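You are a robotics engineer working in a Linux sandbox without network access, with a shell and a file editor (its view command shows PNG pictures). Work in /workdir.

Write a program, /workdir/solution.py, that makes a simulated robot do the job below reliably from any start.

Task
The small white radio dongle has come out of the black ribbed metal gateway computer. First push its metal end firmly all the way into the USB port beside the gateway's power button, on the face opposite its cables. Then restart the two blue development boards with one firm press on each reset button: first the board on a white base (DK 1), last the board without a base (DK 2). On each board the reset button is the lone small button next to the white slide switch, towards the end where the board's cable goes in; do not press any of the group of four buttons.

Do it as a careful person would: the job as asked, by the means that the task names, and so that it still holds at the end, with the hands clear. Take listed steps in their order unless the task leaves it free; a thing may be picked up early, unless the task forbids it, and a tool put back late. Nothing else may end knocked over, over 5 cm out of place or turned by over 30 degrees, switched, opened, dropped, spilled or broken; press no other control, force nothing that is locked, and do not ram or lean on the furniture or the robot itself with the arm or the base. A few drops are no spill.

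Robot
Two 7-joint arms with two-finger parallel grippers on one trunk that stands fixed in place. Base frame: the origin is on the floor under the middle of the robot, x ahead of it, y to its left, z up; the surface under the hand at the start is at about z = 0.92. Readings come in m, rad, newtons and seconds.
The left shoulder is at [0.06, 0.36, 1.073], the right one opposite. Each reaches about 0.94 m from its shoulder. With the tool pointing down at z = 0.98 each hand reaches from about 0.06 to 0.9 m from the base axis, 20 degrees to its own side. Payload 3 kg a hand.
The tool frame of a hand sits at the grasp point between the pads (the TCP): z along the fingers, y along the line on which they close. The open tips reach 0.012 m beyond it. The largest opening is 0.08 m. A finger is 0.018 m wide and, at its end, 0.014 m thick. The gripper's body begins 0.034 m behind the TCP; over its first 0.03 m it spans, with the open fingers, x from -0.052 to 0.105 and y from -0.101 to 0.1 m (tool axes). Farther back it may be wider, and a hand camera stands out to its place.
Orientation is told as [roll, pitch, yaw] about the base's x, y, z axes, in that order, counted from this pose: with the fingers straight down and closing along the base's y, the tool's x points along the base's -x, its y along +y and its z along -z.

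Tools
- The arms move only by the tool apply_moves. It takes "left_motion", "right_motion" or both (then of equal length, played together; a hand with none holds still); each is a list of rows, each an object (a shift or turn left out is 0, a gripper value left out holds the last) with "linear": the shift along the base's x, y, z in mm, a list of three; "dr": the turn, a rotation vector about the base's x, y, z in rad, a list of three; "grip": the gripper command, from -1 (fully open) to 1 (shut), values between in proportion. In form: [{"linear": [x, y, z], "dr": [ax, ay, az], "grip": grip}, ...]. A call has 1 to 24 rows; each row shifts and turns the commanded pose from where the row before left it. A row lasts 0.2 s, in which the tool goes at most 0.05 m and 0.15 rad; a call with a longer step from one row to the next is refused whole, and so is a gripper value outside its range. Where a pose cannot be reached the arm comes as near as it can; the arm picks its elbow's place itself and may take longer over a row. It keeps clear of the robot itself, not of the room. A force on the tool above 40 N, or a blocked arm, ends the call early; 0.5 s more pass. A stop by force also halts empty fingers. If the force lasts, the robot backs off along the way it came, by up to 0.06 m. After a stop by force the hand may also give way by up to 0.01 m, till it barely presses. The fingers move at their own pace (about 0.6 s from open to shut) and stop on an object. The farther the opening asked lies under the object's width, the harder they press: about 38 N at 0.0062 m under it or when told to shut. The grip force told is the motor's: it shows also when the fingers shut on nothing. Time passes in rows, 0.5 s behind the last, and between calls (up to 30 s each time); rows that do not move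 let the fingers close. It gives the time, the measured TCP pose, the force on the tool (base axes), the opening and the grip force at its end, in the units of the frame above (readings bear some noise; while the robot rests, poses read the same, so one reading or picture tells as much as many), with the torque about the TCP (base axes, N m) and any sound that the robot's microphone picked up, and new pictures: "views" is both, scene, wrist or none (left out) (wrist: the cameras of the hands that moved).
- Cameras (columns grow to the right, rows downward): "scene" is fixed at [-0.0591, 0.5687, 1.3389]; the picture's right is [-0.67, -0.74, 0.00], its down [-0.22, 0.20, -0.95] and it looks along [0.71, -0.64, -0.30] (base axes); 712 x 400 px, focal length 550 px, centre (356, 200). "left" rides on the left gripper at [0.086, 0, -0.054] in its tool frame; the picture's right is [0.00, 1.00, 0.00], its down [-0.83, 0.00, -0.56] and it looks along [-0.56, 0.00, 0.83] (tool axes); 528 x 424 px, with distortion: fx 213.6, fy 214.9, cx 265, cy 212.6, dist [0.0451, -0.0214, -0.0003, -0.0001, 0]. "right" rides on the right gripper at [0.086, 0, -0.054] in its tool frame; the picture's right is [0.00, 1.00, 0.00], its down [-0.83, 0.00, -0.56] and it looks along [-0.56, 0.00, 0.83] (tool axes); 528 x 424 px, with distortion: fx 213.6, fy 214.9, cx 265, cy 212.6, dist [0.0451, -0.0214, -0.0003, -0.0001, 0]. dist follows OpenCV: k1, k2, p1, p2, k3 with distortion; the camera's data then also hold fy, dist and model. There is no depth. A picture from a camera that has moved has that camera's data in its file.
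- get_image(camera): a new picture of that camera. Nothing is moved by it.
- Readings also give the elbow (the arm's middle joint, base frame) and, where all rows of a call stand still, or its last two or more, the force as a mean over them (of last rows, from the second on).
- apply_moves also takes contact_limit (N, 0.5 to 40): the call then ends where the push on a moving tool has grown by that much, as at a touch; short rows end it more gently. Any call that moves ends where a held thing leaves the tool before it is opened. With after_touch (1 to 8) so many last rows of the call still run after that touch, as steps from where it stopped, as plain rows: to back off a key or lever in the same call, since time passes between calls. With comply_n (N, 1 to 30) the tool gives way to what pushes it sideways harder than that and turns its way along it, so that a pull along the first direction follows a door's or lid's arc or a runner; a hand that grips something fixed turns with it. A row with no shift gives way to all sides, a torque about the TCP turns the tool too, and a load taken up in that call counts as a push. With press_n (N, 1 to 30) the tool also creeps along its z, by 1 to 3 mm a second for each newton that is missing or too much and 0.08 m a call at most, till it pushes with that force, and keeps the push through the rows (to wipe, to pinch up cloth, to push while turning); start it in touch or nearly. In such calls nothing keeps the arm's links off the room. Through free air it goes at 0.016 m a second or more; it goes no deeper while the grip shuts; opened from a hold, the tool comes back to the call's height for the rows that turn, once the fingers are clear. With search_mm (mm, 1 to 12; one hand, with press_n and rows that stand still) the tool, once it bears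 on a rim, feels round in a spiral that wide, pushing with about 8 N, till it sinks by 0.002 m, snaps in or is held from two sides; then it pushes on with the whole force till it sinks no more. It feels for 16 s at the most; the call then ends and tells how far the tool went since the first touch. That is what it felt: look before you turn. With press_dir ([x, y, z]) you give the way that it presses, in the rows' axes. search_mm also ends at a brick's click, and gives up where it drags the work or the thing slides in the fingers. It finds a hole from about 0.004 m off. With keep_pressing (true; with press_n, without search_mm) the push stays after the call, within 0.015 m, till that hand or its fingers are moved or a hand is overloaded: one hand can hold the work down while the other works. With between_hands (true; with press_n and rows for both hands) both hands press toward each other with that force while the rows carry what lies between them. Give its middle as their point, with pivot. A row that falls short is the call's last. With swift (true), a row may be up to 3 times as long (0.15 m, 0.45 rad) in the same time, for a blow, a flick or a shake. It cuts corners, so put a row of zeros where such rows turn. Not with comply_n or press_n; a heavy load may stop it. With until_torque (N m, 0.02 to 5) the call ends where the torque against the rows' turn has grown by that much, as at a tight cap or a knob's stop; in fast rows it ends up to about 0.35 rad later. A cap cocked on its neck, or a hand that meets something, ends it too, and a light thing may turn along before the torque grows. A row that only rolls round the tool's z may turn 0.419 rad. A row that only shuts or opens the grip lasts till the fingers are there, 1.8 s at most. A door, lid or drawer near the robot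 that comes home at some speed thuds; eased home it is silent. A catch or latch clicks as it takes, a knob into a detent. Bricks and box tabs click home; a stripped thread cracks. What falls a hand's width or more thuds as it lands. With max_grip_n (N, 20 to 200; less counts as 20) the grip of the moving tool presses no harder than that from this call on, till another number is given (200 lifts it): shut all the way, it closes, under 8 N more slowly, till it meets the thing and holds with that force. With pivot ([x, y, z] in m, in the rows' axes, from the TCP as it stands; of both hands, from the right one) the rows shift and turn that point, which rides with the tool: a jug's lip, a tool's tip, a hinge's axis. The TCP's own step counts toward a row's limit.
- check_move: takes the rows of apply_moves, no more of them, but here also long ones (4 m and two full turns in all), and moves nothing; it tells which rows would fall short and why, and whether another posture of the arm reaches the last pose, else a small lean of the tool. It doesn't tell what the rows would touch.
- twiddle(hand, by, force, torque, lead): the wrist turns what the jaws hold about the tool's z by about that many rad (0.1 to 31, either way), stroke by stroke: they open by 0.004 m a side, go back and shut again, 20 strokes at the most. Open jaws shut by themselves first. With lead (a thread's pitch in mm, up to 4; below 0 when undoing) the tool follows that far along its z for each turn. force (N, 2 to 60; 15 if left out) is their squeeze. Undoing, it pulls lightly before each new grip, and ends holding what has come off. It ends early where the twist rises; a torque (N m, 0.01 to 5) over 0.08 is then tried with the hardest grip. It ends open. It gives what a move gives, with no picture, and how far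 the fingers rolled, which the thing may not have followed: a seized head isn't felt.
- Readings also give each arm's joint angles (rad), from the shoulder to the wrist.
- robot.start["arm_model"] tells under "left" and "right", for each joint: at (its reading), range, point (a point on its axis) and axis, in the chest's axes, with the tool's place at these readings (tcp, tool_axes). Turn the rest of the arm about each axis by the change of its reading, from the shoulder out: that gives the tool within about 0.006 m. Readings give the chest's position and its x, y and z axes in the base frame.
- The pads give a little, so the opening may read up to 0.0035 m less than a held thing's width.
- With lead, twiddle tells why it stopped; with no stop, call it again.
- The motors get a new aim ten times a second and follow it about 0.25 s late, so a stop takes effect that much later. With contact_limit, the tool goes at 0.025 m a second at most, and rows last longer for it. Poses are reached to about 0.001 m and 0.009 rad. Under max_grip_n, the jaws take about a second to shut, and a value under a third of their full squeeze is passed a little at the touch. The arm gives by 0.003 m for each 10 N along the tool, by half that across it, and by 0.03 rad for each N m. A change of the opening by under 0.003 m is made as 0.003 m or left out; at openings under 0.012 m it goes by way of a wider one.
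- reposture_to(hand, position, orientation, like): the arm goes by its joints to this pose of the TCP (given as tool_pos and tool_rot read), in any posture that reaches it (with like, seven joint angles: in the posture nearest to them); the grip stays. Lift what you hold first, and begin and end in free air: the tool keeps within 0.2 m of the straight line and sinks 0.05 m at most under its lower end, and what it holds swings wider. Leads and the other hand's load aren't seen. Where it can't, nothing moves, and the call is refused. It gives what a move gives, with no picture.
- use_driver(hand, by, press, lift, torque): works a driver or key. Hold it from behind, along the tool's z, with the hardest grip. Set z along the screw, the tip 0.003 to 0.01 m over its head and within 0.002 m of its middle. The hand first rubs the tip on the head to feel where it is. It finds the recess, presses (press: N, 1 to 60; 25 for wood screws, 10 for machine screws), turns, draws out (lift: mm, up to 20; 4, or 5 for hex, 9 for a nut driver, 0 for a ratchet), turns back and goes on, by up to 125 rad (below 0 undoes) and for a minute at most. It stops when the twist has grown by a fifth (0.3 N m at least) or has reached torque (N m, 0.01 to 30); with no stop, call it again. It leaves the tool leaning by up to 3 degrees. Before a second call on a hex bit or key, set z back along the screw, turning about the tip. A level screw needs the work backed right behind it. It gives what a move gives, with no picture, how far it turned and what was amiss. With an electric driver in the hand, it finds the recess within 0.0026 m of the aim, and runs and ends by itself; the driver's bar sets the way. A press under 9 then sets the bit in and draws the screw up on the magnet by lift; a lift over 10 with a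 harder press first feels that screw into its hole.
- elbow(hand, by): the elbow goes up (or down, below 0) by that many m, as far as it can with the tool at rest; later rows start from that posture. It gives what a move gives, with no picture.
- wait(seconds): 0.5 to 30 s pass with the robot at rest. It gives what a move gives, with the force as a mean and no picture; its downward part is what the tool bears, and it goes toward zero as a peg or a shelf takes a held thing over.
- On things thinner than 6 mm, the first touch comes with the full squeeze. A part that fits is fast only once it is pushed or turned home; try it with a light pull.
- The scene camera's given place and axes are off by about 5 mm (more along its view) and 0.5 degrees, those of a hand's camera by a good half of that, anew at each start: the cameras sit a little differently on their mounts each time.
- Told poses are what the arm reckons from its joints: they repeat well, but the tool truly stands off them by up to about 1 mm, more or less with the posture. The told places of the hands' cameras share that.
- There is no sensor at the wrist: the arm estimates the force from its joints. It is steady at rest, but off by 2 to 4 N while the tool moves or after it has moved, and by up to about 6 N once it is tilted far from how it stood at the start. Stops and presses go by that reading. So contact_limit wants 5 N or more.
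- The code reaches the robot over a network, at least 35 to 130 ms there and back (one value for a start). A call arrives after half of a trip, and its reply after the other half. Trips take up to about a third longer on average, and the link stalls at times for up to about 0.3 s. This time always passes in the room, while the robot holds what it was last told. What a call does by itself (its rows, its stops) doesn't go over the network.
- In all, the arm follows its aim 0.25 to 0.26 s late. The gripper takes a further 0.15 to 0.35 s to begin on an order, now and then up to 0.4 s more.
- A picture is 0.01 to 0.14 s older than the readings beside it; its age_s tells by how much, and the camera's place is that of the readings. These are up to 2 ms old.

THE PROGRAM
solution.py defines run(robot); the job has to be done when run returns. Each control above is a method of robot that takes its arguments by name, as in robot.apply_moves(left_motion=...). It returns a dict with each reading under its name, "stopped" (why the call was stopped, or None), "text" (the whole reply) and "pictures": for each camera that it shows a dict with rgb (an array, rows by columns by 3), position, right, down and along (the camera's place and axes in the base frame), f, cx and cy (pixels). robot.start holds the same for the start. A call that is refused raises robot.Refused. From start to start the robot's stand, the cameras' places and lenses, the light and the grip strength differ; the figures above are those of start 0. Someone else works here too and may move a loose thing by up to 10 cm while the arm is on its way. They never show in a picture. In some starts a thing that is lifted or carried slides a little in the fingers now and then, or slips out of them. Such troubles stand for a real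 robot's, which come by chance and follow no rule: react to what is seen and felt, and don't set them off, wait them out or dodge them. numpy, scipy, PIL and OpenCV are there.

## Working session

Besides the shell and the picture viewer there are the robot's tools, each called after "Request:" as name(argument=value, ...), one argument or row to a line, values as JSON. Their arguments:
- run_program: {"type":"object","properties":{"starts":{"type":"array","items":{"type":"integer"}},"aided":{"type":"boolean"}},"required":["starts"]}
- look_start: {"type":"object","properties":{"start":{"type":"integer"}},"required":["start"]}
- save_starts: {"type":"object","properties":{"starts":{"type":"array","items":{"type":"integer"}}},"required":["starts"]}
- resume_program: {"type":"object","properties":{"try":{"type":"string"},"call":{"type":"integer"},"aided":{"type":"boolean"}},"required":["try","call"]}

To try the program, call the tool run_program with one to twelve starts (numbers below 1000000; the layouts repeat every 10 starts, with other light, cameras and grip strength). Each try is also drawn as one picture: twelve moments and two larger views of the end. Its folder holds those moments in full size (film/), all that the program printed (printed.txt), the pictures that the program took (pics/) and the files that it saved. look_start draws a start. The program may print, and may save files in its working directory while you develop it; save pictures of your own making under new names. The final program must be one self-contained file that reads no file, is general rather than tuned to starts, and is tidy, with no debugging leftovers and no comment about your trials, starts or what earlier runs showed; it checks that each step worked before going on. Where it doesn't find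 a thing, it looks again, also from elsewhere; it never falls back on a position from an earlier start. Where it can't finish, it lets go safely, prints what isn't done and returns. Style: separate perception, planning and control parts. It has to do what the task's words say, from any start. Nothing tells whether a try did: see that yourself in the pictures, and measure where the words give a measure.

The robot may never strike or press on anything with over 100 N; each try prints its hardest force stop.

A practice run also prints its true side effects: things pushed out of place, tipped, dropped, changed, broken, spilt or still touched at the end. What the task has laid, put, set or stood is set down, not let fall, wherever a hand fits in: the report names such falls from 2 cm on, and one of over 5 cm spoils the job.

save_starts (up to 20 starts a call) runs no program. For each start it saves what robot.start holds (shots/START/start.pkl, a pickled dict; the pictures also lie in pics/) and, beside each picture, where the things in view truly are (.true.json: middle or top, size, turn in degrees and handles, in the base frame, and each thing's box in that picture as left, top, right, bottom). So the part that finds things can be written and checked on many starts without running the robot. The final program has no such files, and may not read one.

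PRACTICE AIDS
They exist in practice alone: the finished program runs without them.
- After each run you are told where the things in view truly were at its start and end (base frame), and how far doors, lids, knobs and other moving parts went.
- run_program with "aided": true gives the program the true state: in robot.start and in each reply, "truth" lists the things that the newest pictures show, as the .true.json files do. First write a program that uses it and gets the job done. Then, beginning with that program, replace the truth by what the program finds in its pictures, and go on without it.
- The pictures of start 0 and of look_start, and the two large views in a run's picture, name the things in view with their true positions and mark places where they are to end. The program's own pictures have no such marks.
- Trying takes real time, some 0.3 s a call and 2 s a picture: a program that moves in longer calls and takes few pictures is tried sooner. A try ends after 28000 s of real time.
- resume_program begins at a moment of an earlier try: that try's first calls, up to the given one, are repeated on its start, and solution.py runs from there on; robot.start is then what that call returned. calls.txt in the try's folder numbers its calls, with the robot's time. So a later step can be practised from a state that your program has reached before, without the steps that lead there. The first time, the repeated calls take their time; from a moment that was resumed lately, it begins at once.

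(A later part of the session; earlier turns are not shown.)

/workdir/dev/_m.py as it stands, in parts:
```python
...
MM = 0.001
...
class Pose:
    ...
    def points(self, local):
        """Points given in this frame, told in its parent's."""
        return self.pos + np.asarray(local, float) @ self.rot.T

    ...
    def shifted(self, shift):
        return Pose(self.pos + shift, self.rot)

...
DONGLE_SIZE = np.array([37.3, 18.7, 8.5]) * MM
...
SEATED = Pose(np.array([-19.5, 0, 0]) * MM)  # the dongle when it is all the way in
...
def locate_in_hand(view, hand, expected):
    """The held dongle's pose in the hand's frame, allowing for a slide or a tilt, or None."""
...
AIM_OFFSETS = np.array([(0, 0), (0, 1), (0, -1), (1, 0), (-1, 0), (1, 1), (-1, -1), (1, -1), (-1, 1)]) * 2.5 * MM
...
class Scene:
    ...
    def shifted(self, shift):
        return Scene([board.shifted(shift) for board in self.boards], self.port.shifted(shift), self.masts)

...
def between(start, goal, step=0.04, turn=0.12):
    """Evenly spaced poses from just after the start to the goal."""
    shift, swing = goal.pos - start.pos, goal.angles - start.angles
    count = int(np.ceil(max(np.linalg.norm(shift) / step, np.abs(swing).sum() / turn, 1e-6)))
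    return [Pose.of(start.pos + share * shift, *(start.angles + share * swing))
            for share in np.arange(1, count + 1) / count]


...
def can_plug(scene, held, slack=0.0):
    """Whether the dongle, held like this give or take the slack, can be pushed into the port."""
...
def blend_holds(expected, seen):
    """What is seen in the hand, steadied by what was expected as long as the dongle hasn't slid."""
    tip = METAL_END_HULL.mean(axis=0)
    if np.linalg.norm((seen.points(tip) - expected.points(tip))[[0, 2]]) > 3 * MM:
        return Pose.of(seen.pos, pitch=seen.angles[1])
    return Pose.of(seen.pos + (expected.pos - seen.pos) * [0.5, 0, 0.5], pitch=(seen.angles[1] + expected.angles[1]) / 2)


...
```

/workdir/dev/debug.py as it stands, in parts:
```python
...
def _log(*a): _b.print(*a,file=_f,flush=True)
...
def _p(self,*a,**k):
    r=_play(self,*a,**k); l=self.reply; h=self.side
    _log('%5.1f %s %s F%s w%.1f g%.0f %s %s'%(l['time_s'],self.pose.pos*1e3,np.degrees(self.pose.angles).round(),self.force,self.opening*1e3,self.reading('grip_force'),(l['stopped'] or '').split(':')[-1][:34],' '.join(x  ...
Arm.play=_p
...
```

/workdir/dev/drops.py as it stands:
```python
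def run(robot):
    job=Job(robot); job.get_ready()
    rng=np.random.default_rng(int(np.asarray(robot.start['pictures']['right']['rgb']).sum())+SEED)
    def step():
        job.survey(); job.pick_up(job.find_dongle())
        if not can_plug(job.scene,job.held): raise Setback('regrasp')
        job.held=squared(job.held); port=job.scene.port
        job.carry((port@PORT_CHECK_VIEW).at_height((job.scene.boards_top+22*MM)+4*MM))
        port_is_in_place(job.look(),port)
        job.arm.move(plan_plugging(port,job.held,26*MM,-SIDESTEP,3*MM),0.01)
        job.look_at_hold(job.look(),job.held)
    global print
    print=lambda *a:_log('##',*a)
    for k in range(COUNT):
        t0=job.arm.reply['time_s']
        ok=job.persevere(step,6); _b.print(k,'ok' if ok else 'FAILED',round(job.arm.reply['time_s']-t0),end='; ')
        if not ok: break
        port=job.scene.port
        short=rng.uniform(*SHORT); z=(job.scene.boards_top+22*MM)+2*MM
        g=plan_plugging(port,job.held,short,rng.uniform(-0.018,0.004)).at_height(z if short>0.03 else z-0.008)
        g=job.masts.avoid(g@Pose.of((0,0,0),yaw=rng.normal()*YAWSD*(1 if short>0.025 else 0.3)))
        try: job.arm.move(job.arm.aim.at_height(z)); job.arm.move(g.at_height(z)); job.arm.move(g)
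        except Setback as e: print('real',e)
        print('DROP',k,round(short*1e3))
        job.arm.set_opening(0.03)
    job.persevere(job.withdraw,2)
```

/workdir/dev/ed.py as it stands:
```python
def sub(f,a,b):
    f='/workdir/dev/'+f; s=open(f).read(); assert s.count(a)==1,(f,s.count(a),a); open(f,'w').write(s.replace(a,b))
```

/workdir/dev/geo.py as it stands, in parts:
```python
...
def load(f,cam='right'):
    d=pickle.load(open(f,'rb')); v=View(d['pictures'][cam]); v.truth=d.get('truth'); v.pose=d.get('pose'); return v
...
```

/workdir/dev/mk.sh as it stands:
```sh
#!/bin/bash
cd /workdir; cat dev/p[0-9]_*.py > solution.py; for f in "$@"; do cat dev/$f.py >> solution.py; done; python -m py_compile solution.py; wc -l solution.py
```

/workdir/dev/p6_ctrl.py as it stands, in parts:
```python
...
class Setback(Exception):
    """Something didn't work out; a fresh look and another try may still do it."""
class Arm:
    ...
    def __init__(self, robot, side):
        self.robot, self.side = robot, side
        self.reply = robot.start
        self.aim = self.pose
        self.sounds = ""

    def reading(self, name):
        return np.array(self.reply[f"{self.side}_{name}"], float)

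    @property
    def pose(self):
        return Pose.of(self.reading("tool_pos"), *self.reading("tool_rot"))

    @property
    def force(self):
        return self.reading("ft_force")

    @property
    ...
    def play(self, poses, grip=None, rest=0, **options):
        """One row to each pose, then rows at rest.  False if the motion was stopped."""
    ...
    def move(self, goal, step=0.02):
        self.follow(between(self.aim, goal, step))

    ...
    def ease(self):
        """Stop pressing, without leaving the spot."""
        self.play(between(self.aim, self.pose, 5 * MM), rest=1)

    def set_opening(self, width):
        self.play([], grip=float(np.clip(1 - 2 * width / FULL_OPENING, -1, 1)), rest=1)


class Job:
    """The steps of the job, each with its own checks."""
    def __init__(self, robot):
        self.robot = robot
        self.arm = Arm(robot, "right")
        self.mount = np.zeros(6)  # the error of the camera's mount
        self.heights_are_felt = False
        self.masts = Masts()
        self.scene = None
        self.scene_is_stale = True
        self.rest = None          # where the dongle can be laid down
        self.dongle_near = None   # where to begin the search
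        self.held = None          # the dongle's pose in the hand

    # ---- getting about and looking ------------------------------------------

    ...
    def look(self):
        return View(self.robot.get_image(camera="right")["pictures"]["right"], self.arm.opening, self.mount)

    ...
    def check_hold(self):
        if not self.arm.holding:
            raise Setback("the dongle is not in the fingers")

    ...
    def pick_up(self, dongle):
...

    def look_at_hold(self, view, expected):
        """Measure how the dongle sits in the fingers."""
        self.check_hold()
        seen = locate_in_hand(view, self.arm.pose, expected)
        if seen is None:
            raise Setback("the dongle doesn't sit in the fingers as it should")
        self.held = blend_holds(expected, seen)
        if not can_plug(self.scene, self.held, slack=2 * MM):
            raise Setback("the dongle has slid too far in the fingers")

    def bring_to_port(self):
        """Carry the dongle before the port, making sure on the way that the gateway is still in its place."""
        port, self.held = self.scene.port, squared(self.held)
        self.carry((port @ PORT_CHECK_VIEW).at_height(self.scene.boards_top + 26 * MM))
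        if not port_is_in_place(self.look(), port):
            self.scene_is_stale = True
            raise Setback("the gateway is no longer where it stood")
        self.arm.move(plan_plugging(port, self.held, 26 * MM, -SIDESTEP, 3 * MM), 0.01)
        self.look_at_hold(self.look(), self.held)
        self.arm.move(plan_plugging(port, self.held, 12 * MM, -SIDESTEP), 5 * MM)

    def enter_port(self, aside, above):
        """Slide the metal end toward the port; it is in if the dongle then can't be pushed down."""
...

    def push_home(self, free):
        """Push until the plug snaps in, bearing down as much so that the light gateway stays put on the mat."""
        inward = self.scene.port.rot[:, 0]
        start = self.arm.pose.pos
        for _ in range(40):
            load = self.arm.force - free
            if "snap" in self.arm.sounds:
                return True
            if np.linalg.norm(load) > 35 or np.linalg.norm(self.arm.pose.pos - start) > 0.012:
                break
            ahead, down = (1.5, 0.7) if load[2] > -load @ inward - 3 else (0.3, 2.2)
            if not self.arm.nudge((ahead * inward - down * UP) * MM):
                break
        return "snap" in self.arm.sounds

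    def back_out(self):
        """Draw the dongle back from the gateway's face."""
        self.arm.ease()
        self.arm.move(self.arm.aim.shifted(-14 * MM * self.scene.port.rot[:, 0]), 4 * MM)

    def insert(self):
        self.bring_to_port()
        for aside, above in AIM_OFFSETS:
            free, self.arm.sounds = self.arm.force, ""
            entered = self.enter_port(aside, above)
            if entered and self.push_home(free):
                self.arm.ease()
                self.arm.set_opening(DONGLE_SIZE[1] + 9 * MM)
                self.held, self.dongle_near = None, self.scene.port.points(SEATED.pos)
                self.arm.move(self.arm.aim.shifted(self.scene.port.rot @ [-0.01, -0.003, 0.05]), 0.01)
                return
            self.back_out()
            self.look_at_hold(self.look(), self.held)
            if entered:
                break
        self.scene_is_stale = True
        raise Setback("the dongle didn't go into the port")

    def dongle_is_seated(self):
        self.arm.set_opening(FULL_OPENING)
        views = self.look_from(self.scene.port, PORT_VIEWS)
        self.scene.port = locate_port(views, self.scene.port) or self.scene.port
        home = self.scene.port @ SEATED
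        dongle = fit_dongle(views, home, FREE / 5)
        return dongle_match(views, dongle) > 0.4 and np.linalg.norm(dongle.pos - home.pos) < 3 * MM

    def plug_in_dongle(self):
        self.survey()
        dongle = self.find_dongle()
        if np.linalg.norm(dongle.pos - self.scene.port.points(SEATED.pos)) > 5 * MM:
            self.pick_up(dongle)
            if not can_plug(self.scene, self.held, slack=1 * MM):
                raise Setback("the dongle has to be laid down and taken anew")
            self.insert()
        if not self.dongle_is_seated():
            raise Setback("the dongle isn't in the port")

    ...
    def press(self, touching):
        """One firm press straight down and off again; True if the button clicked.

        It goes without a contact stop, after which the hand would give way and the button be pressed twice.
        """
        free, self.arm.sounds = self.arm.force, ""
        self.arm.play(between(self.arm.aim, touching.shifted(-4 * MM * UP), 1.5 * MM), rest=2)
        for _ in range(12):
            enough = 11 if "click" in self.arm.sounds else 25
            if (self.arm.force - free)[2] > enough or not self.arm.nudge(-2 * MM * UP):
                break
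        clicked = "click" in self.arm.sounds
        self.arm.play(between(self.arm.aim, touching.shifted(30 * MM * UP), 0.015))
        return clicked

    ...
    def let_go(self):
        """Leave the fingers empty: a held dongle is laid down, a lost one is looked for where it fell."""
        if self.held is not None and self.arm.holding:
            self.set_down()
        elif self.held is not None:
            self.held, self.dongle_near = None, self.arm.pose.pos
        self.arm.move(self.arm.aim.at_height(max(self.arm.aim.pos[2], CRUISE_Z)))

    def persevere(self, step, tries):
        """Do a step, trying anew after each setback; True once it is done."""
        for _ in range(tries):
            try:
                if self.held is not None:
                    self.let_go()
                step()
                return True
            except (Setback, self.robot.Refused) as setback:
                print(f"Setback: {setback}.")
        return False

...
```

Request:
run_program(
  starts=[44,45,46,47,48,49],
)

```text
start 44: the program ran to its end; ended at 121 s after 93 calls; force stops 0; side effects: none; picture: runs/032_start44/film.png
truly, at the start (base frame, m): radio dongle middle [0.431, 0.05, 0.924], turned -90.0 degrees; antenna middle [0.593, 0.27, 1.052], turned -90.0 degrees; antenna middle [0.592, 0.218, 1.053], turned -90.0 degrees; antenna middle [0.593, 0.321, 1.052], turned -90.0 degrees; antenna middle [0.643, 0.269, 1.052], turned -90.0 degrees; antenna middle [0.592, 0.167, 1.052], turned -90.0 degrees; antenna middle [0.643, 0.218, 1.052], turned -90.0 degrees; antenna middle [0.644, 0.321, 1.053], turned -90.0 degrees; antenna middle [0.642, 0.166, 1.053], turned -90.0 degrees; pack 02 battery plug middle [0.572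, 0.428, 1.032], turned -179.0 degrees; battery lead middle [0.564, 0.418, 0.997]; antistatic bag middle [0.607, -0.172, 0.929], turned -90.0 degrees; laptop escape key middle [0.635, -0.255, 0.948], slid to -0.0 (shut 0.0, open 0.002); battery lead middle [0.673, 0.213, 0.964]; battery lead middle [0.679, 0.26, 0.958]; pack 08 battery plug middle [0.669, 0.254, 0.954], turned 172.0 degrees
truly, at the end (base frame, m): radio dongle middle [0.693, 0.045, 0.944], turned -90.0 degrees; pack 02 battery plug middle [0.572, 0.428, 1.032], turned -179.0 degrees; ribbon cable connector middle [0.518, -0.084, 0.923], turned -35.0 degrees; antenna middle [0.592, 0.167, 1.052], turned -90.0 degrees; development board middle [0.568, -0.029, 0.926], turned -92.0 degrees; ribbon cable middle [0.566, -0.078, 0.922]; battery lead middle [0.564, 0.418, 0.997]; pack 01 battery plug middle [0.554, 0.5, 0.99], turned -174.0 degrees; antenna middle [0.593, 0.321, 1.052], turned -90.0 degrees; development board middle [0.574, 0.057, 0.929], turned -87.0 degrees; ribbon cable connector middle [0.614, -0.082, 0.923], turned -65.0 degrees; antistatic bag middle [0.607, -0.172, 0.929], turned -90.0 degrees; antenna middle [0.642, 0.166, 1.053], turned -90.0 degrees; antenna middle [0.593, 0.27, 1.052], turned -90.0 degrees; antenna middle [0.592, 0.218, 1.053], turned -90.0 degrees; battery lead middle [0.554, 0.472, 0.956]
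truly, parts that move: laptop escape key slides from 0 (shut) to 2 (open) mm: -0 at the start, -0 to -0 on the way, -0 at the end; laptop refresh key slides from 0 (shut) to 2 (open) mm: -0 at the start, -0 to -0 on the way, -0 at the end; laptop space key slides from 0 (shut) to 2 (open) mm: -0 at the start, -0 to -0 on the way, -0 at the end; left board reset button slides from 0 (shut) to 1 (open) mm: -0 at the start, -0 to 0.8 on the way, -0 at the end; right board reset button slides from 0 (shut) to 1 (open) mm: -0 at the start, -0 to 0.8 on the way, -0 at the end; right board switch slides from 0 (shut) to 5 (open) mm: 5 at the start, 5 to 5 on the way, 5 at the end; right board third button slides from 0 (shut) to 1 (open) mm: -0 at the start, -0 to -0 on the way, -0 at the end; right board fourth button slides from 0 (shut) to 1 (open) mm: -0 at the start, -0 to -0 on the way, -0 at the end
Done: get the hands ready.
Done: plug the dongle into the gateway.
Done: restart DK 1.
Done: restart DK 2.

start 45: the program ran to its end; ended at 113 s after 88 calls; force stops 0; side effects: none; picture: runs/032_start45/film.png
truly, at the start (base frame, m): radio dongle middle [0.331, -0.05, 0.924], turned -90.0 degrees; gateway front port middle [0.612, -0.056, 0.944], turned -90.0 degrees; antenna middle [0.544, 0.221, 1.053], turned -90.0 degrees; antenna middle [0.543, 0.169, 1.052], turned -90.0 degrees; antenna middle [0.543, 0.118, 1.052], turned -90.0 degrees; antenna middle [0.493, 0.221, 1.052], turned -90.0 degrees; antenna middle [0.493, 0.17, 1.052], turned -90.0 degrees; battery pack middle [0.63, 0.212, 0.949], turned -90.0 degrees; antenna middle [0.542, 0.066, 1.053], turned -90.0 degrees; battery lead middle [0.571, 0.241, 0.96]; antenna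 middle [0.492, 0.118, 1.053], turned -90.0 degrees; battery lead middle [0.579, 0.16, 0.958]; battery pack middle [0.634, 0.149, 0.949], turned -90.0 degrees; laptop lid middle [0.636, -0.526, 1.07], turned to 113.5 degrees (shut 0.0, open 135.0); battery pack middle [0.629, 0.276, 0.949], turned -90.0 degrees; pack 08 battery plug middle [0.569, 0.154, 0.954], turned 172.0 degrees
truly, at the end (base frame, m): radio dongle middle [0.592, -0.056, 0.944], turned -90.0 degrees; gateway front port middle [0.612, -0.056, 0.944], turned -90.0 degrees; antenna middle [0.492, 0.067, 1.052], turned -90.0 degrees; antenna middle [0.542, 0.066, 1.053], turned -90.0 degrees; antenna middle [0.492, 0.118, 1.053], turned -90.0 degrees; antenna middle [0.543, 0.118, 1.052], turned -90.0 degrees; antenna middle [0.493, 0.17, 1.052], turned -90.0 degrees; development board middle [0.474, -0.043, 0.929], turned -87.0 degrees; pack 02 battery plug middle [0.472, 0.328, 1.032], turned -179.0 degrees; antenna middle [0.543, 0.169, 1.052], turned -90.0 degrees; development board middle [0.468, -0.129, 0.926], turned -92.0 degrees; sensor node middle [0.472, 0.066, 0.94], turned -90.0 degrees; board plug middle [0.556, -0.035, 0.932], turned 93.0 degrees; sensor node middle [0.523, 0.066, 0.94], turned -90.0 degrees; ribbon cable connector middle [0.418, -0.184, 0.923], turned -35.0 degrees; ribbon cable middle [0.466, -0.178, 0.922]
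truly, parts that move: laptop lid turns from 0 (shut) to 135 (open) degrees: 113.5 at the start, 113.5 to 113.5 on the way, 113.5 at the end; laptop escape key slides from 0 (shut) to 2 (open) mm: -0 at the start, -0 to -0 on the way, -0 at the end; laptop refresh key slides from 0 (shut) to 2 (open) mm: -0 at the start, -0 to -0 on the way, -0 at the end; laptop space key slides from 0 (shut) to 2 (open) mm: -0 at the start, -0 to -0 on the way, -0 at the end; gateway space key slides from 0 (shut) to 3 (open) mm: -0 at the start, -0 to -0 on the way, -0 at the end; left board reset button slides from 0 (shut) to 1 (open) mm: -0 at the start, -0 to 0.8 on the way, -0 at the end; right board reset button slides from 0 (shut) to 1 (open) mm: -0 at the start, -0 to 0.8 on the way, -0 at the end; right board switch slides from 0 (shut) to 5 (open) mm: 5 at the start, 5 to 5 on the way, 5 at the end
Done: get the hands ready.
Done: plug the dongle into the gateway.
Done: restart DK 1.
Done: restart DK 2.

start 46: the program ran to its end; ended at 122 s after 89 calls; force stops 0; side effects: none; picture: runs/032_start46/film.png
truly, at the start (base frame, m): radio dongle middle [0.381, -0.05, 0.924], turned -90.0 degrees; gateway front port middle [0.662, -0.056, 0.944], turned -90.0 degrees; right board reset button middle [0.511, -0.104, 0.927], slid to -0.0 (shut 0.0, open 0.001); antenna middle [0.543, 0.17, 1.052], turned -90.0 degrees; antenna middle [0.542, 0.118, 1.053], turned -90.0 degrees; antenna middle [0.543, 0.221, 1.052], turned -90.0 degrees; laptop escape key middle [0.585, -0.355, 0.948], slid to -0.0 (shut 0.0, open 0.002); antenna middle [0.593, 0.169, 1.052], turned -90.0 degrees; antenna middle [0.593, 0.118, 1.052], turned -90.0 degrees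; antenna middle [0.542, 0.067, 1.052], turned -90.0 degrees; antenna middle [0.594, 0.221, 1.053], turned -90.0 degrees; laptop network plug middle [0.651, -0.366, 0.936], turned 90.0 degrees; laptop lid middle [0.686, -0.526, 1.07], turned to 113.5 degrees (shut 0.0, open 135.0); antenna middle [0.592, 0.066, 1.053], turned -90.0 degrees; laptop refresh key middle [0.586, -0.445, 0.948], slid to -0.0 (shut 0.0, open 0.002); antistatic bag middle [0.557, -0.272, 0.929], turned -90.0 degrees
truly, at the end (base frame, m): radio dongle middle [0.641, -0.057, 0.944], turned -90.0 degrees; antenna middle [0.542, 0.067, 1.052], turned -90.0 degrees; antenna middle [0.542, 0.118, 1.053], turned -90.0 degrees; antenna middle [0.592, 0.066, 1.053], turned -90.0 degrees; antenna middle [0.593, 0.118, 1.052], turned -90.0 degrees; development board middle [0.524, -0.044, 0.929], turned -89.0 degrees; antenna middle [0.543, 0.17, 1.052], turned -90.0 degrees; pack 02 battery plug middle [0.522, 0.328, 1.032], turned -179.0 degrees; pack 01 battery plug middle [0.504, 0.4, 0.99], turned -174.0 degrees; development board middle [0.518, -0.13, 0.926], turned -92.0 degrees; sensor node middle [0.522, 0.066, 0.94], turned -90.0 degrees; ribbon cable connector middle [0.468, -0.184, 0.923], turned -35.0 degrees; antenna middle [0.593, 0.169, 1.052], turned -90.0 degrees; ribbon cable middle [0.516, -0.178, 0.922]; board plug middle [0.606, -0.038, 0.932], turned 91.0 degrees; battery lead middle [0.514, 0.318, 0.997]
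truly, parts that move: right board reset button slides from 0 (shut) to 1 (open) mm: -0 at the start, -0 to 0.8 on the way, -0 at the end; laptop escape key slides from 0 (shut) to 2 (open) mm: -0 at the start, -0 to -0 on the way, -0 at the end; laptop lid turns from 0 (shut) to 135 (open) degrees: 113.5 at the start, 113.5 to 113.5 on the way, 113.5 at the end; laptop refresh key slides from 0 (shut) to 2 (open) mm: -0 at the start, -0 to -0 on the way, -0 at the end; laptop space key slides from 0 (shut) to 2 (open) mm: -0 at the start, -0 to -0 on the way, -0 at the end; right board switch slides from 0 (shut) to 5 (open) mm: 5 at the start, 5 to 5 on the way, 5 at the end; left board reset button slides from 0 (shut) to 1 (open) mm: -0 at the start, -0 to 0.8 on the way, -0 at the end; right board third button slides from 0 (shut) to 1 (open) mm: -0 at the start, -0 to -0 on the way, -0 at the end
Done: get the hands ready.
Done: plug the dongle into the gateway.
Done: restart DK 1.
Done: restart DK 2.

start 47: the program ran to its end; ended at 117 s after 92 calls; force stops 0; side effects: none; picture: runs/032_start47/film.png
truly, at the start (base frame, m): radio dongle middle [0.381, 0.0, 0.924], turned -90.0 degrees; antenna middle [0.543, 0.22, 1.052], turned -90.0 degrees; antenna middle [0.543, 0.271, 1.052], turned -90.0 degrees; antenna middle [0.542, 0.168, 1.053], turned -90.0 degrees; antenna middle [0.593, 0.219, 1.052], turned -90.0 degrees; antenna middle [0.594, 0.271, 1.053], turned -90.0 degrees; antenna middle [0.593, 0.168, 1.052], turned -90.0 degrees; antenna middle [0.542, 0.117, 1.052], turned -90.0 degrees; antenna middle [0.592, 0.116, 1.053], turned -90.0 degrees; pack 02 battery plug middle [0.522, 0.378, 1.032], turned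 -179.0 degrees; battery lead middle [0.514, 0.368, 0.997]; antistatic bag middle [0.557, -0.222, 0.929], turned -90.0 degrees; laptop escape key middle [0.585, -0.305, 0.948], slid to -0.0 (shut 0.0, open 0.002); ribbon cable connector middle [0.468, -0.134, 0.923], turned -35.0 degrees; ribbon cable middle [0.516, -0.128, 0.922]; battery lead middle [0.623, 0.163, 0.964]
truly, at the end (base frame, m): radio dongle middle [0.642, -0.006, 0.944], turned -90.0 degrees; antenna middle [0.542, 0.117, 1.052], turned -90.0 degrees; pack 02 battery plug middle [0.522, 0.378, 1.032], turned -179.0 degrees; antenna middle [0.592, 0.116, 1.053], turned -90.0 degrees; antenna middle [0.542, 0.168, 1.053], turned -90.0 degrees; ribbon cable connector middle [0.468, -0.134, 0.923], turned -35.0 degrees; development board middle [0.524, 0.007, 0.929], turned -87.0 degrees; development board middle [0.518, -0.08, 0.926], turned -92.0 degrees; pack 01 battery plug middle [0.504, 0.45, 0.99], turned -174.0 degrees; ribbon cable middle [0.516, -0.128, 0.922]; battery lead middle [0.514, 0.368, 0.997]; antenna middle [0.593, 0.168, 1.052], turned -90.0 degrees; ribbon cable connector middle [0.564, -0.132, 0.923], turned -65.0 degrees; antenna middle [0.543, 0.271, 1.052], turned -90.0 degrees; board plug middle [0.599, -0.078, 0.925], turned 88.0 degrees; board plug middle [0.606, 0.016, 0.932], turned 93.0 degrees
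truly, parts that move: laptop escape key slides from 0 (shut) to 2 (open) mm: -0 at the start, -0 to -0 on the way, -0 at the end; laptop refresh key slides from 0 (shut) to 2 (open) mm: -0 at the start, -0 to -0 on the way, -0 at the end; laptop space key slides from 0 (shut) to 2 (open) mm: -0 at the start, -0 to -0 on the way, -0 at the end; left board reset button slides from 0 (shut) to 1 (open) mm: -0 at the start, -0 to 0.8 on the way, -0 at the end; right board reset button slides from 0 (shut) to 1 (open) mm: -0 at the start, -0 to 0.8 on the way, -0 at the end; right board switch slides from 0 (shut) to 5 (open) mm: 5 at the start, 5 to 5 on the way, 5 at the end; right board third button slides from 0 (shut) to 1 (open) mm: -0 at the start, -0 to -0 on the way, -0 at the end; right board fourth button slides from 0 (shut) to 1 (open) mm: -0 at the start, -0 to -0 on the way, -0 at the end
Done: get the hands ready.
Done: plug the dongle into the gateway.
Done: restart DK 1.
Done: restart DK 2.

start 48: the program ran to its end; ended at 147 s after 110 calls; force stops 0; side effects: none; picture: runs/032_start48/film.png
truly, at the start (base frame, m): radio dongle middle [0.431, 0.05, 0.924], turned -90.0 degrees; gateway front port middle [0.712, 0.044, 0.944], turned -90.0 degrees; antenna middle [0.593, 0.321, 1.052], turned -90.0 degrees; antenna middle [0.644, 0.321, 1.053], turned -90.0 degrees; pack 02 battery plug middle [0.572, 0.428, 1.032], turned -179.0 degrees; antenna middle [0.593, 0.27, 1.052], turned -90.0 degrees; antenna middle [0.643, 0.269, 1.052], turned -90.0 degrees; battery lead middle [0.564, 0.418, 0.997]; antenna middle [0.592, 0.218, 1.053], turned -90.0 degrees; antenna middle [0.643, 0.218, 1.052], turned -90.0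 degrees; battery pack middle [0.614, 0.408, 0.949], turned -90.0 degrees; battery lead middle [0.671, 0.341, 0.96]; pack 01 battery plug middle [0.554, 0.5, 0.99], turned -174.0 degrees; battery lead middle [0.674, 0.457, 0.968]; battery lead middle [0.554, 0.472, 0.956]; battery lead middle [0.674, 0.396, 0.948]
truly, at the end (base frame, m): radio dongle middle [0.693, 0.043, 0.944], turned -90.0 degrees; pack 02 battery plug middle [0.572, 0.428, 1.032], turned -179.0 degrees; ribbon cable connector middle [0.518, -0.084, 0.923], turned -35.0 degrees; left board second button middle [0.522, 0.069, 0.934], slid to -0.0 (shut 0.0, open 0.001); left board send button middle [0.521, 0.079, 0.934], slid to -0.0 (shut 0.0, open 0.001); antenna middle [0.592, 0.167, 1.052], turned -90.0 degrees; development board middle [0.568, -0.03, 0.926], turned -92.0 degrees; ribbon cable middle [0.566, -0.078, 0.922]; battery lead middle [0.564, 0.418, 0.997]; pack 01 battery plug middle [0.554, 0.5, 0.99], turned -174.0 degrees; antenna middle [0.593, 0.321, 1.052], turned -90.0 degrees; development board middle [0.574, 0.056, 0.929], turned -88.0 degrees; ribbon cable connector middle [0.614, -0.082, 0.923], turned -65.0 degrees; antistatic bag middle [0.607, -0.172, 0.929], turned -90.0 degrees; antenna middle [0.642, 0.166, 1.053], turned -90.0 degrees; antenna middle [0.593, 0.27, 1.052], turned -90.0 degrees
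truly, parts that move: laptop escape key slides from 0 (shut) to 2 (open) mm: -0 at the start, -0 to -0 on the way, -0 at the end; laptop refresh key slides from 0 (shut) to 2 (open) mm: -0 at the start, -0 to -0 on the way, -0 at the end; laptop space key slides from 0 (shut) to 2 (open) mm: -0 at the start, -0 to -0 on the way, -0 at the end; left board second button slides from 0 (shut) to 1 (open) mm: -0 at the start, -0 to -0 on the way, -0 at the end; left board send button slides from 0 (shut) to 1 (open) mm: -0 at the start, -0 to -0 on the way, -0 at the end; left board reset button slides from 0 (shut) to 1 (open) mm: -0 at the start, -0 to 0.8 on the way, -0 at the end; right board reset button slides from 0 (shut) to 1 (open) mm: -0 at the start, -0 to 0.8 on the way, -0 at the end; right board switch slides from 0 (shut) to 5 (open) mm: 5 at the start, 5 to 5 on the way, 5 at the end
Done: get the hands ready.
Setback: the right arm was stopped in row 5 (right hand): the held thing left the tool; the commanded pose is now the measured one.
Done: plug the dongle into the gateway.
Done: restart DK 1.
Done: restart DK 2.

start 49: the program ran to its end; ended at 112 s after 87 calls; force stops 0; side effects: none; picture: runs/032_start49/film.png
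truly, at the start (base frame, m): radio dongle middle [0.331, -0.05, 0.924], turned -90.0 degrees; right board reset button middle [0.461, -0.104, 0.927], slid to -0.0 (shut 0.0, open 0.001); antenna middle [0.543, 0.169, 1.052], turned -90.0 degrees; antenna middle [0.544, 0.221, 1.053], turned -90.0 degrees; antenna middle [0.543, 0.118, 1.052], turned -90.0 degrees; antenna middle [0.493, 0.17, 1.052], turned -90.0 degrees; antenna middle [0.493, 0.221, 1.052], turned -90.0 degrees; antenna middle [0.492, 0.118, 1.053], turned -90.0 degrees; antenna middle [0.542, 0.066, 1.053], turned -90.0 degrees; antenna middle [0.492, 0.067, 1.052], turned -90.0 degrees; battery lead middle [0.579, 0.16, 0.958]; battery lead middle [0.573, 0.113, 0.964]; pack 08 battery plug middle [0.569, 0.154, 0.954], turned 172.0 degrees; battery lead middle [0.571, 0.241, 0.96]; pack 02 battery plug middle [0.472, 0.328, 1.032], turned -179.0 degrees; battery pack middle [0.634, 0.149, 0.949], turned -90.0 degrees
truly, at the end (base frame, m): radio dongle middle [0.592, -0.056, 0.944], turned -90.0 degrees; right board reset button middle [0.461, -0.104, 0.927], slid to -0.0 (shut 0.0, open 0.001); antenna middle [0.492, 0.067, 1.052], turned -90.0 degrees; antenna middle [0.542, 0.066, 1.053], turned -90.0 degrees; antenna middle [0.492, 0.118, 1.053], turned -90.0 degrees; antenna middle [0.543, 0.118, 1.052], turned -90.0 degrees; left board second button middle [0.421, -0.031, 0.934], slid to -0.0 (shut 0.0, open 0.001); left board fourth button middle [0.433, -0.03, 0.934], slid to -0.0 (shut 0.0, open 0.001); left board send button middle [0.421, -0.021, 0.934], slid to -0.0 (shut 0.0, open 0.001); left board third button middle [0.433, -0.02, 0.934], slid to -0.0 (shut 0.0, open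 0.001); antenna middle [0.493, 0.17, 1.052], turned -90.0 degrees; development board middle [0.473, -0.044, 0.929], turned -89.0 degrees; right board switch middle [0.447, -0.104, 0.929], slid to 0.005 (shut 0.0, open 0.005); right board third button middle [0.429, -0.104, 0.927], slid to -0.0 (shut 0.0, open 0.001); pack 02 battery plug middle [0.472, 0.328, 1.032], turned -179.0 degrees; antenna middle [0.543, 0.169, 1.052], turned -90.0 degrees
truly, parts that move: right board reset button slides from 0 (shut) to 1 (open) mm: -0 at the start, -0 to 0.8 on the way, -0 at the end; laptop escape key slides from 0 (shut) to 2 (open) mm: -0 at the start, -0 to -0 on the way, -0 at the end; laptop refresh key slides from 0 (shut) to 2 (open) mm: -0 at the start, -0 to -0 on the way, -0 at the end; right board switch slides from 0 (shut) to 5 (open) mm: 5 at the start, 5 to 5 on the way, 5 at the end; right board third button slides from 0 (shut) to 1 (open) mm: -0 at the start, -0 to -0 on the way, -0 at the end; left board second button slides from 0 (shut) to 1 (open) mm: -0 at the start, -0 to -0 on the way, -0 at the end; left board fourth button slides from 0 (shut) to 1 (open) mm: -0 at the start, -0 to -0 on the way, -0 at the end; left board send button slides from 0 (shut) to 1 (open) mm: -0 at the start, -0 to -0 on the way, -0 at the end
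Done: get the hands ready.
Done: plug the dongle into the gateway.
Done: restart DK 1.
Done: restart DK 2.
```

```bash
cd /workdir; dev/mk.sh; for r in $(ls runs | tail -6); do echo $r; grep -h "Setback\|heard\|<< enter" runs/$r/log.txt | cut -c1-100; done
```

```text
1404 solution.py
032_start44
<< enter_port True
 78.2 [694.8  44.3 952.6] [-0. -0. -0.] F[-20.1  -7.6  15.9] w17.9 g44  heard: snap
 99.5 [519.5  78.8 946.1] [-1. -0. 93.] F[ 0.5 -1.   4.5] w80.1 g0  heard: click
112.8 [515.3  -3.8 939.2] [-0.  0. 89.] F[-2.7 -0.8  6.4] w79.8 g0  heard: click
032_start45
<< enter_port True
 73.7 [593.8 -56.  951.3] [ 0. -0. -0.] F[-13.7  -3.8  16.8] w18.4 g26  heard: snap
 93.8 [418.6 -20.3 945.5] [-1. -0. 93.] F[-3.3 -2.7 10. ] w79.6 g0  heard: click
105.4 [ 415.3 -103.4  939.2] [-0.  0. 88.] F[-1.6 -1.7  6.6] w79.6 g0  heard: click
032_start46
<< enter_port True
 80.3 [643.7 -56.2 952.5] [ 0. -0. -0.] F[-20.   -6.2  18.4] w18.0 g39  heard: snap
101.3 [470.2 -19.9 946.5] [-1. -0. 91.] F[-1.8 -3.8  7.5] w79.6 g0  heard: click
114.9 [ 465.6 -101.7  939.3] [-1. -0. 88.] F[-1.5 -1.   7.9] w79.6 g0  heard: click
032_start47
<< enter_port True
 75.3 [644.4  -6.7 950.6] [ 0. -0.  0.] F[-18.9  -8.   20.3] w18.2 g28  heard: snap
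 96.7 [470.4  29.7 945.8] [-1.  0. 92.] F[-1.7 -0.3  8.7] w79.1 g0  heard: click
109.3 [465.5 -53.  938.7] [-0.  0. 88.] F[-1.8 -0.9  7.9] w79.2 g0  heard: click
032_start48
## Setback: the right arm was stopped in row 5 (right hand): the held thing left the tool; the comma
<< enter_port True
105.7 [697.4  43.4 952.5] [ 0. -0. -0.] F[-16.5  -4.1  15.6] w18.2 g27  heard: snap
126.8 [520.9  80.1 946.5] [-1.  0. 92.] F[-0.2 -0.4  4.1] w79.8 g0  heard: click
139.2 [515.9  -2.1 939.6] [-1.  0. 88.] F[0.  0.4 5.3] w79.8 g0  heard: click
032_start49
<< enter_port True
 74.5 [594.1 -56.2 953.8] [-0.  1.  0.] F[-19.5  -4.   16.6] w17.6 g42  heard: snap
 94.8 [419.5 -19.7 945.9] [-1. -0. 93.] F[-1.  -0.7  9.3] w79.9 g0  heard: click
104.2 [ 415.4 -102.7  939.3] [-0. -0. 89.] F[-2.  -0.7  6.1] w79.6 g0  heard: click
```

```bash
cd /workdir/dev; python - <<'E'
from ed import sub
sub('p6_ctrl.py','''    def insert(self):
        self.bring_to_port()
        for aside, above in AIM_OFFSETS:
            free, self.arm.sounds = self.arm.force, ""
            entered = self.enter_port(aside, above)
            if entered and self.push_home(free):
                self.arm.ease()
                self.arm.set_opening(DONGLE_SIZE[1] + 9 * MM)
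                self.held, self.dongle_near = None, self.scene.port.points(SEATED.pos)
                self.arm.move(self.arm.aim.shifted(self.scene.port.rot @ [-0.01, -0.003, 0.05]), 0.01)
                return
            self.back_out()
            self.look_at_hold(self.look(), self.held)
            if entered:
                break
        self.scene_is_stale = True
        raise Setback("the dongle didn't go into the port")
''','''    def find_mouth(self):
        """Try the aim and the places around it until the metal end is in the port's mouth."""
        for aside, above in AIM_OFFSETS:
            self.arm.begin_sensing()
            if self.enter_port(aside, above):
                return
            self.back_out()
            self.look_at_hold()
        self.scene_is_stale = True
        raise Setback("the dongle didn't go into the port")

    def seat(self):
        """Push the dongle home from the port's mouth, and let go of it."""
        self.snapped = self.push_home()
        if not self.snapped:
            self.back_out()
            self.scene_is_stale = True
            raise Setback("the dongle didn't snap in")
        self.arm.ease()
        self.arm.set_opening(DONGLE_SIZE[1] + 9 * MM)
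        self.held, self.dongle_near = None, self.scene.port.points(SEATED.pos)
        self.arm.move(self.arm.aim.shifted(self.scene.port.rot @ [-0.01, -0.003, 0.05]), 0.01)
''')
sub('p6_ctrl.py','''        if np.linalg.norm(dongle.pos - self.scene.port.points(SEATED.pos)) > 5 * MM:
            self.pick_up(dongle)
            if not can_plug(self.scene, self.held, slack=1 * MM):
                raise Setback("the dongle has to be laid down and taken anew")
            self.insert()
        if not self.dongle_is_seated():
''','''        off_home = np.linalg.norm(dongle.pos - self.scene.port.points(SEATED.pos))
        if self.snapped and off_home < 3 * MM:
            return
        self.pick_up(dongle)
        if off_home < 7 * MM:  # it hangs in the port's mouth already
            self.arm.begin_sensing()
        elif can_plug(self.scene, self.held, slack=1 * MM):
            self.bring_to_port()
            self.find_mouth()
        else:
            raise Setback("the dongle has to be laid down and taken anew")
        self.seat()
        if not self.dongle_is_seated():
''')
sub('p6_ctrl.py','''    def push_home(self, free):''','''    def push_home(self):''')
sub('p6_ctrl.py','''            load = self.arm.force - free
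            if "snap" in self.arm.sounds:
                return True
            if np.linalg.norm(load) > 35 or np.linalg.norm(self.arm.pose.pos - start) > 0.012:
                break
''','''            load, gone = self.arm.load, np.linalg.norm(self.arm.pose.pos - start)
            if "snap" in self.arm.sounds or np.linalg.norm(load) > 35 or gone > 0.012:
                break
''')
sub('p6_ctrl.py','''        free, self.arm.sounds = self.arm.force, ""
        self.arm.play(between(self.arm.aim, touching''','''        self.arm.begin_sensing()
        self.arm.play(between(self.arm.aim, touching''')
sub('p6_ctrl.py','(self.arm.force - free)[2] > enough','self.arm.load[2] > enough')
sub('p6_ctrl.py','''        self.aim = self.pose
        self.sounds = ""

''','''        self.aim = self.pose
        self.begin_sensing()

    def begin_sensing(self):
        """Count the load and collect the sounds from now on."""
        self.free_force, self.sounds = self.reading("ft_force"), ""

''')
sub('p6_ctrl.py','''    def force(self):
        return self.reading("ft_force")
''','''    def load(self):
        return self.reading("ft_force") - self.free_force
''')
sub('p6_ctrl.py','''    def look_at_hold(self, view, expected):
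        """Measure how the dongle sits in the fingers."""
        self.check_hold()
        seen = locate_in_hand(view, self.arm.pose, expected)
''','''    def look_at_hold(self):
        """Measure how the dongle sits in the fingers."""
        self.check_hold()
        seen = locate_in_hand(self.look(), self.arm.pose, self.held)
''')
sub('p6_ctrl.py','blend_holds(expected, seen)','blend_holds(self.held, seen)')
sub('p6_ctrl.py','''        self.look_at_hold(self.look(), self.held)
''','''        self.look_at_hold()
''')
sub('p6_ctrl.py','''        self.held = None          # the dongle's pose in the hand
''','''        self.held = None          # the dongle's pose in the hand
        self.snapped = False      # whether the last push into the port was heard to go home
''')
sub('p6_ctrl.py','''        for _ in range(tries):
            try:
                if self.held is not None:
                    self.let_go()
''','''        for attempt in range(tries):
            try:
                if attempt > 0:
                    self.let_go()
''')
sub('p6_ctrl.py','''"""Leave the fingers empty: a held dongle is laid down, a lost one is looked for where it fell."""''','''"""Raise the hand, empty: a held dongle is laid down, a lost one is to be looked for where it fell."""''')
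sub('drops.py','job.look_at_hold(job.look(),job.held)','job.look_at_hold()')
sub('drops.py','''        t0=job.arm.reply['time_s']
''','''        t0=job.arm.reply['time_s']; job.let_go()
''')
sub('debug.py',"np.degrees(self.pose.angles).round(),self.force,","np.degrees(self.pose.angles).round(),self.reading('ft_force'),")
E
cat > inject.py <<'E'


_bring=Job.bring_to_port; _seat=Job.seat; _n=[0,0]
def _b2(self):
    _bring(self); _n[0]+=1
    if _n[0]==1:
        case=int(round((self.scene.port.pos[0]+self.scene.port.pos[1])/0.05))  # 15: layout 0, 11: 1, 12: 2, 13: 3
        err={15:(0,0,4.0),11:(0,-4.0,0),12:(0,3.5,-3.5),13:(0,0,0)}[case]; _log('## INJECT',err)
        self.scene.port=self.scene.port.shifted(np.array(err)*MM); self.case=case
def _s2(self):
    _n[1]+=1
    if _n[1]==1 and self.case==13:
        self.arm.ease(); self.arm.set_opening(0.03); raise Setback('INJECT let go in the mouth')
    _seat(self)
Job.bring_to_port=_b2; Job.seat=_s2
E
cd ..; dev/mk.sh debug inject
```

```text
1474 solution.py
```

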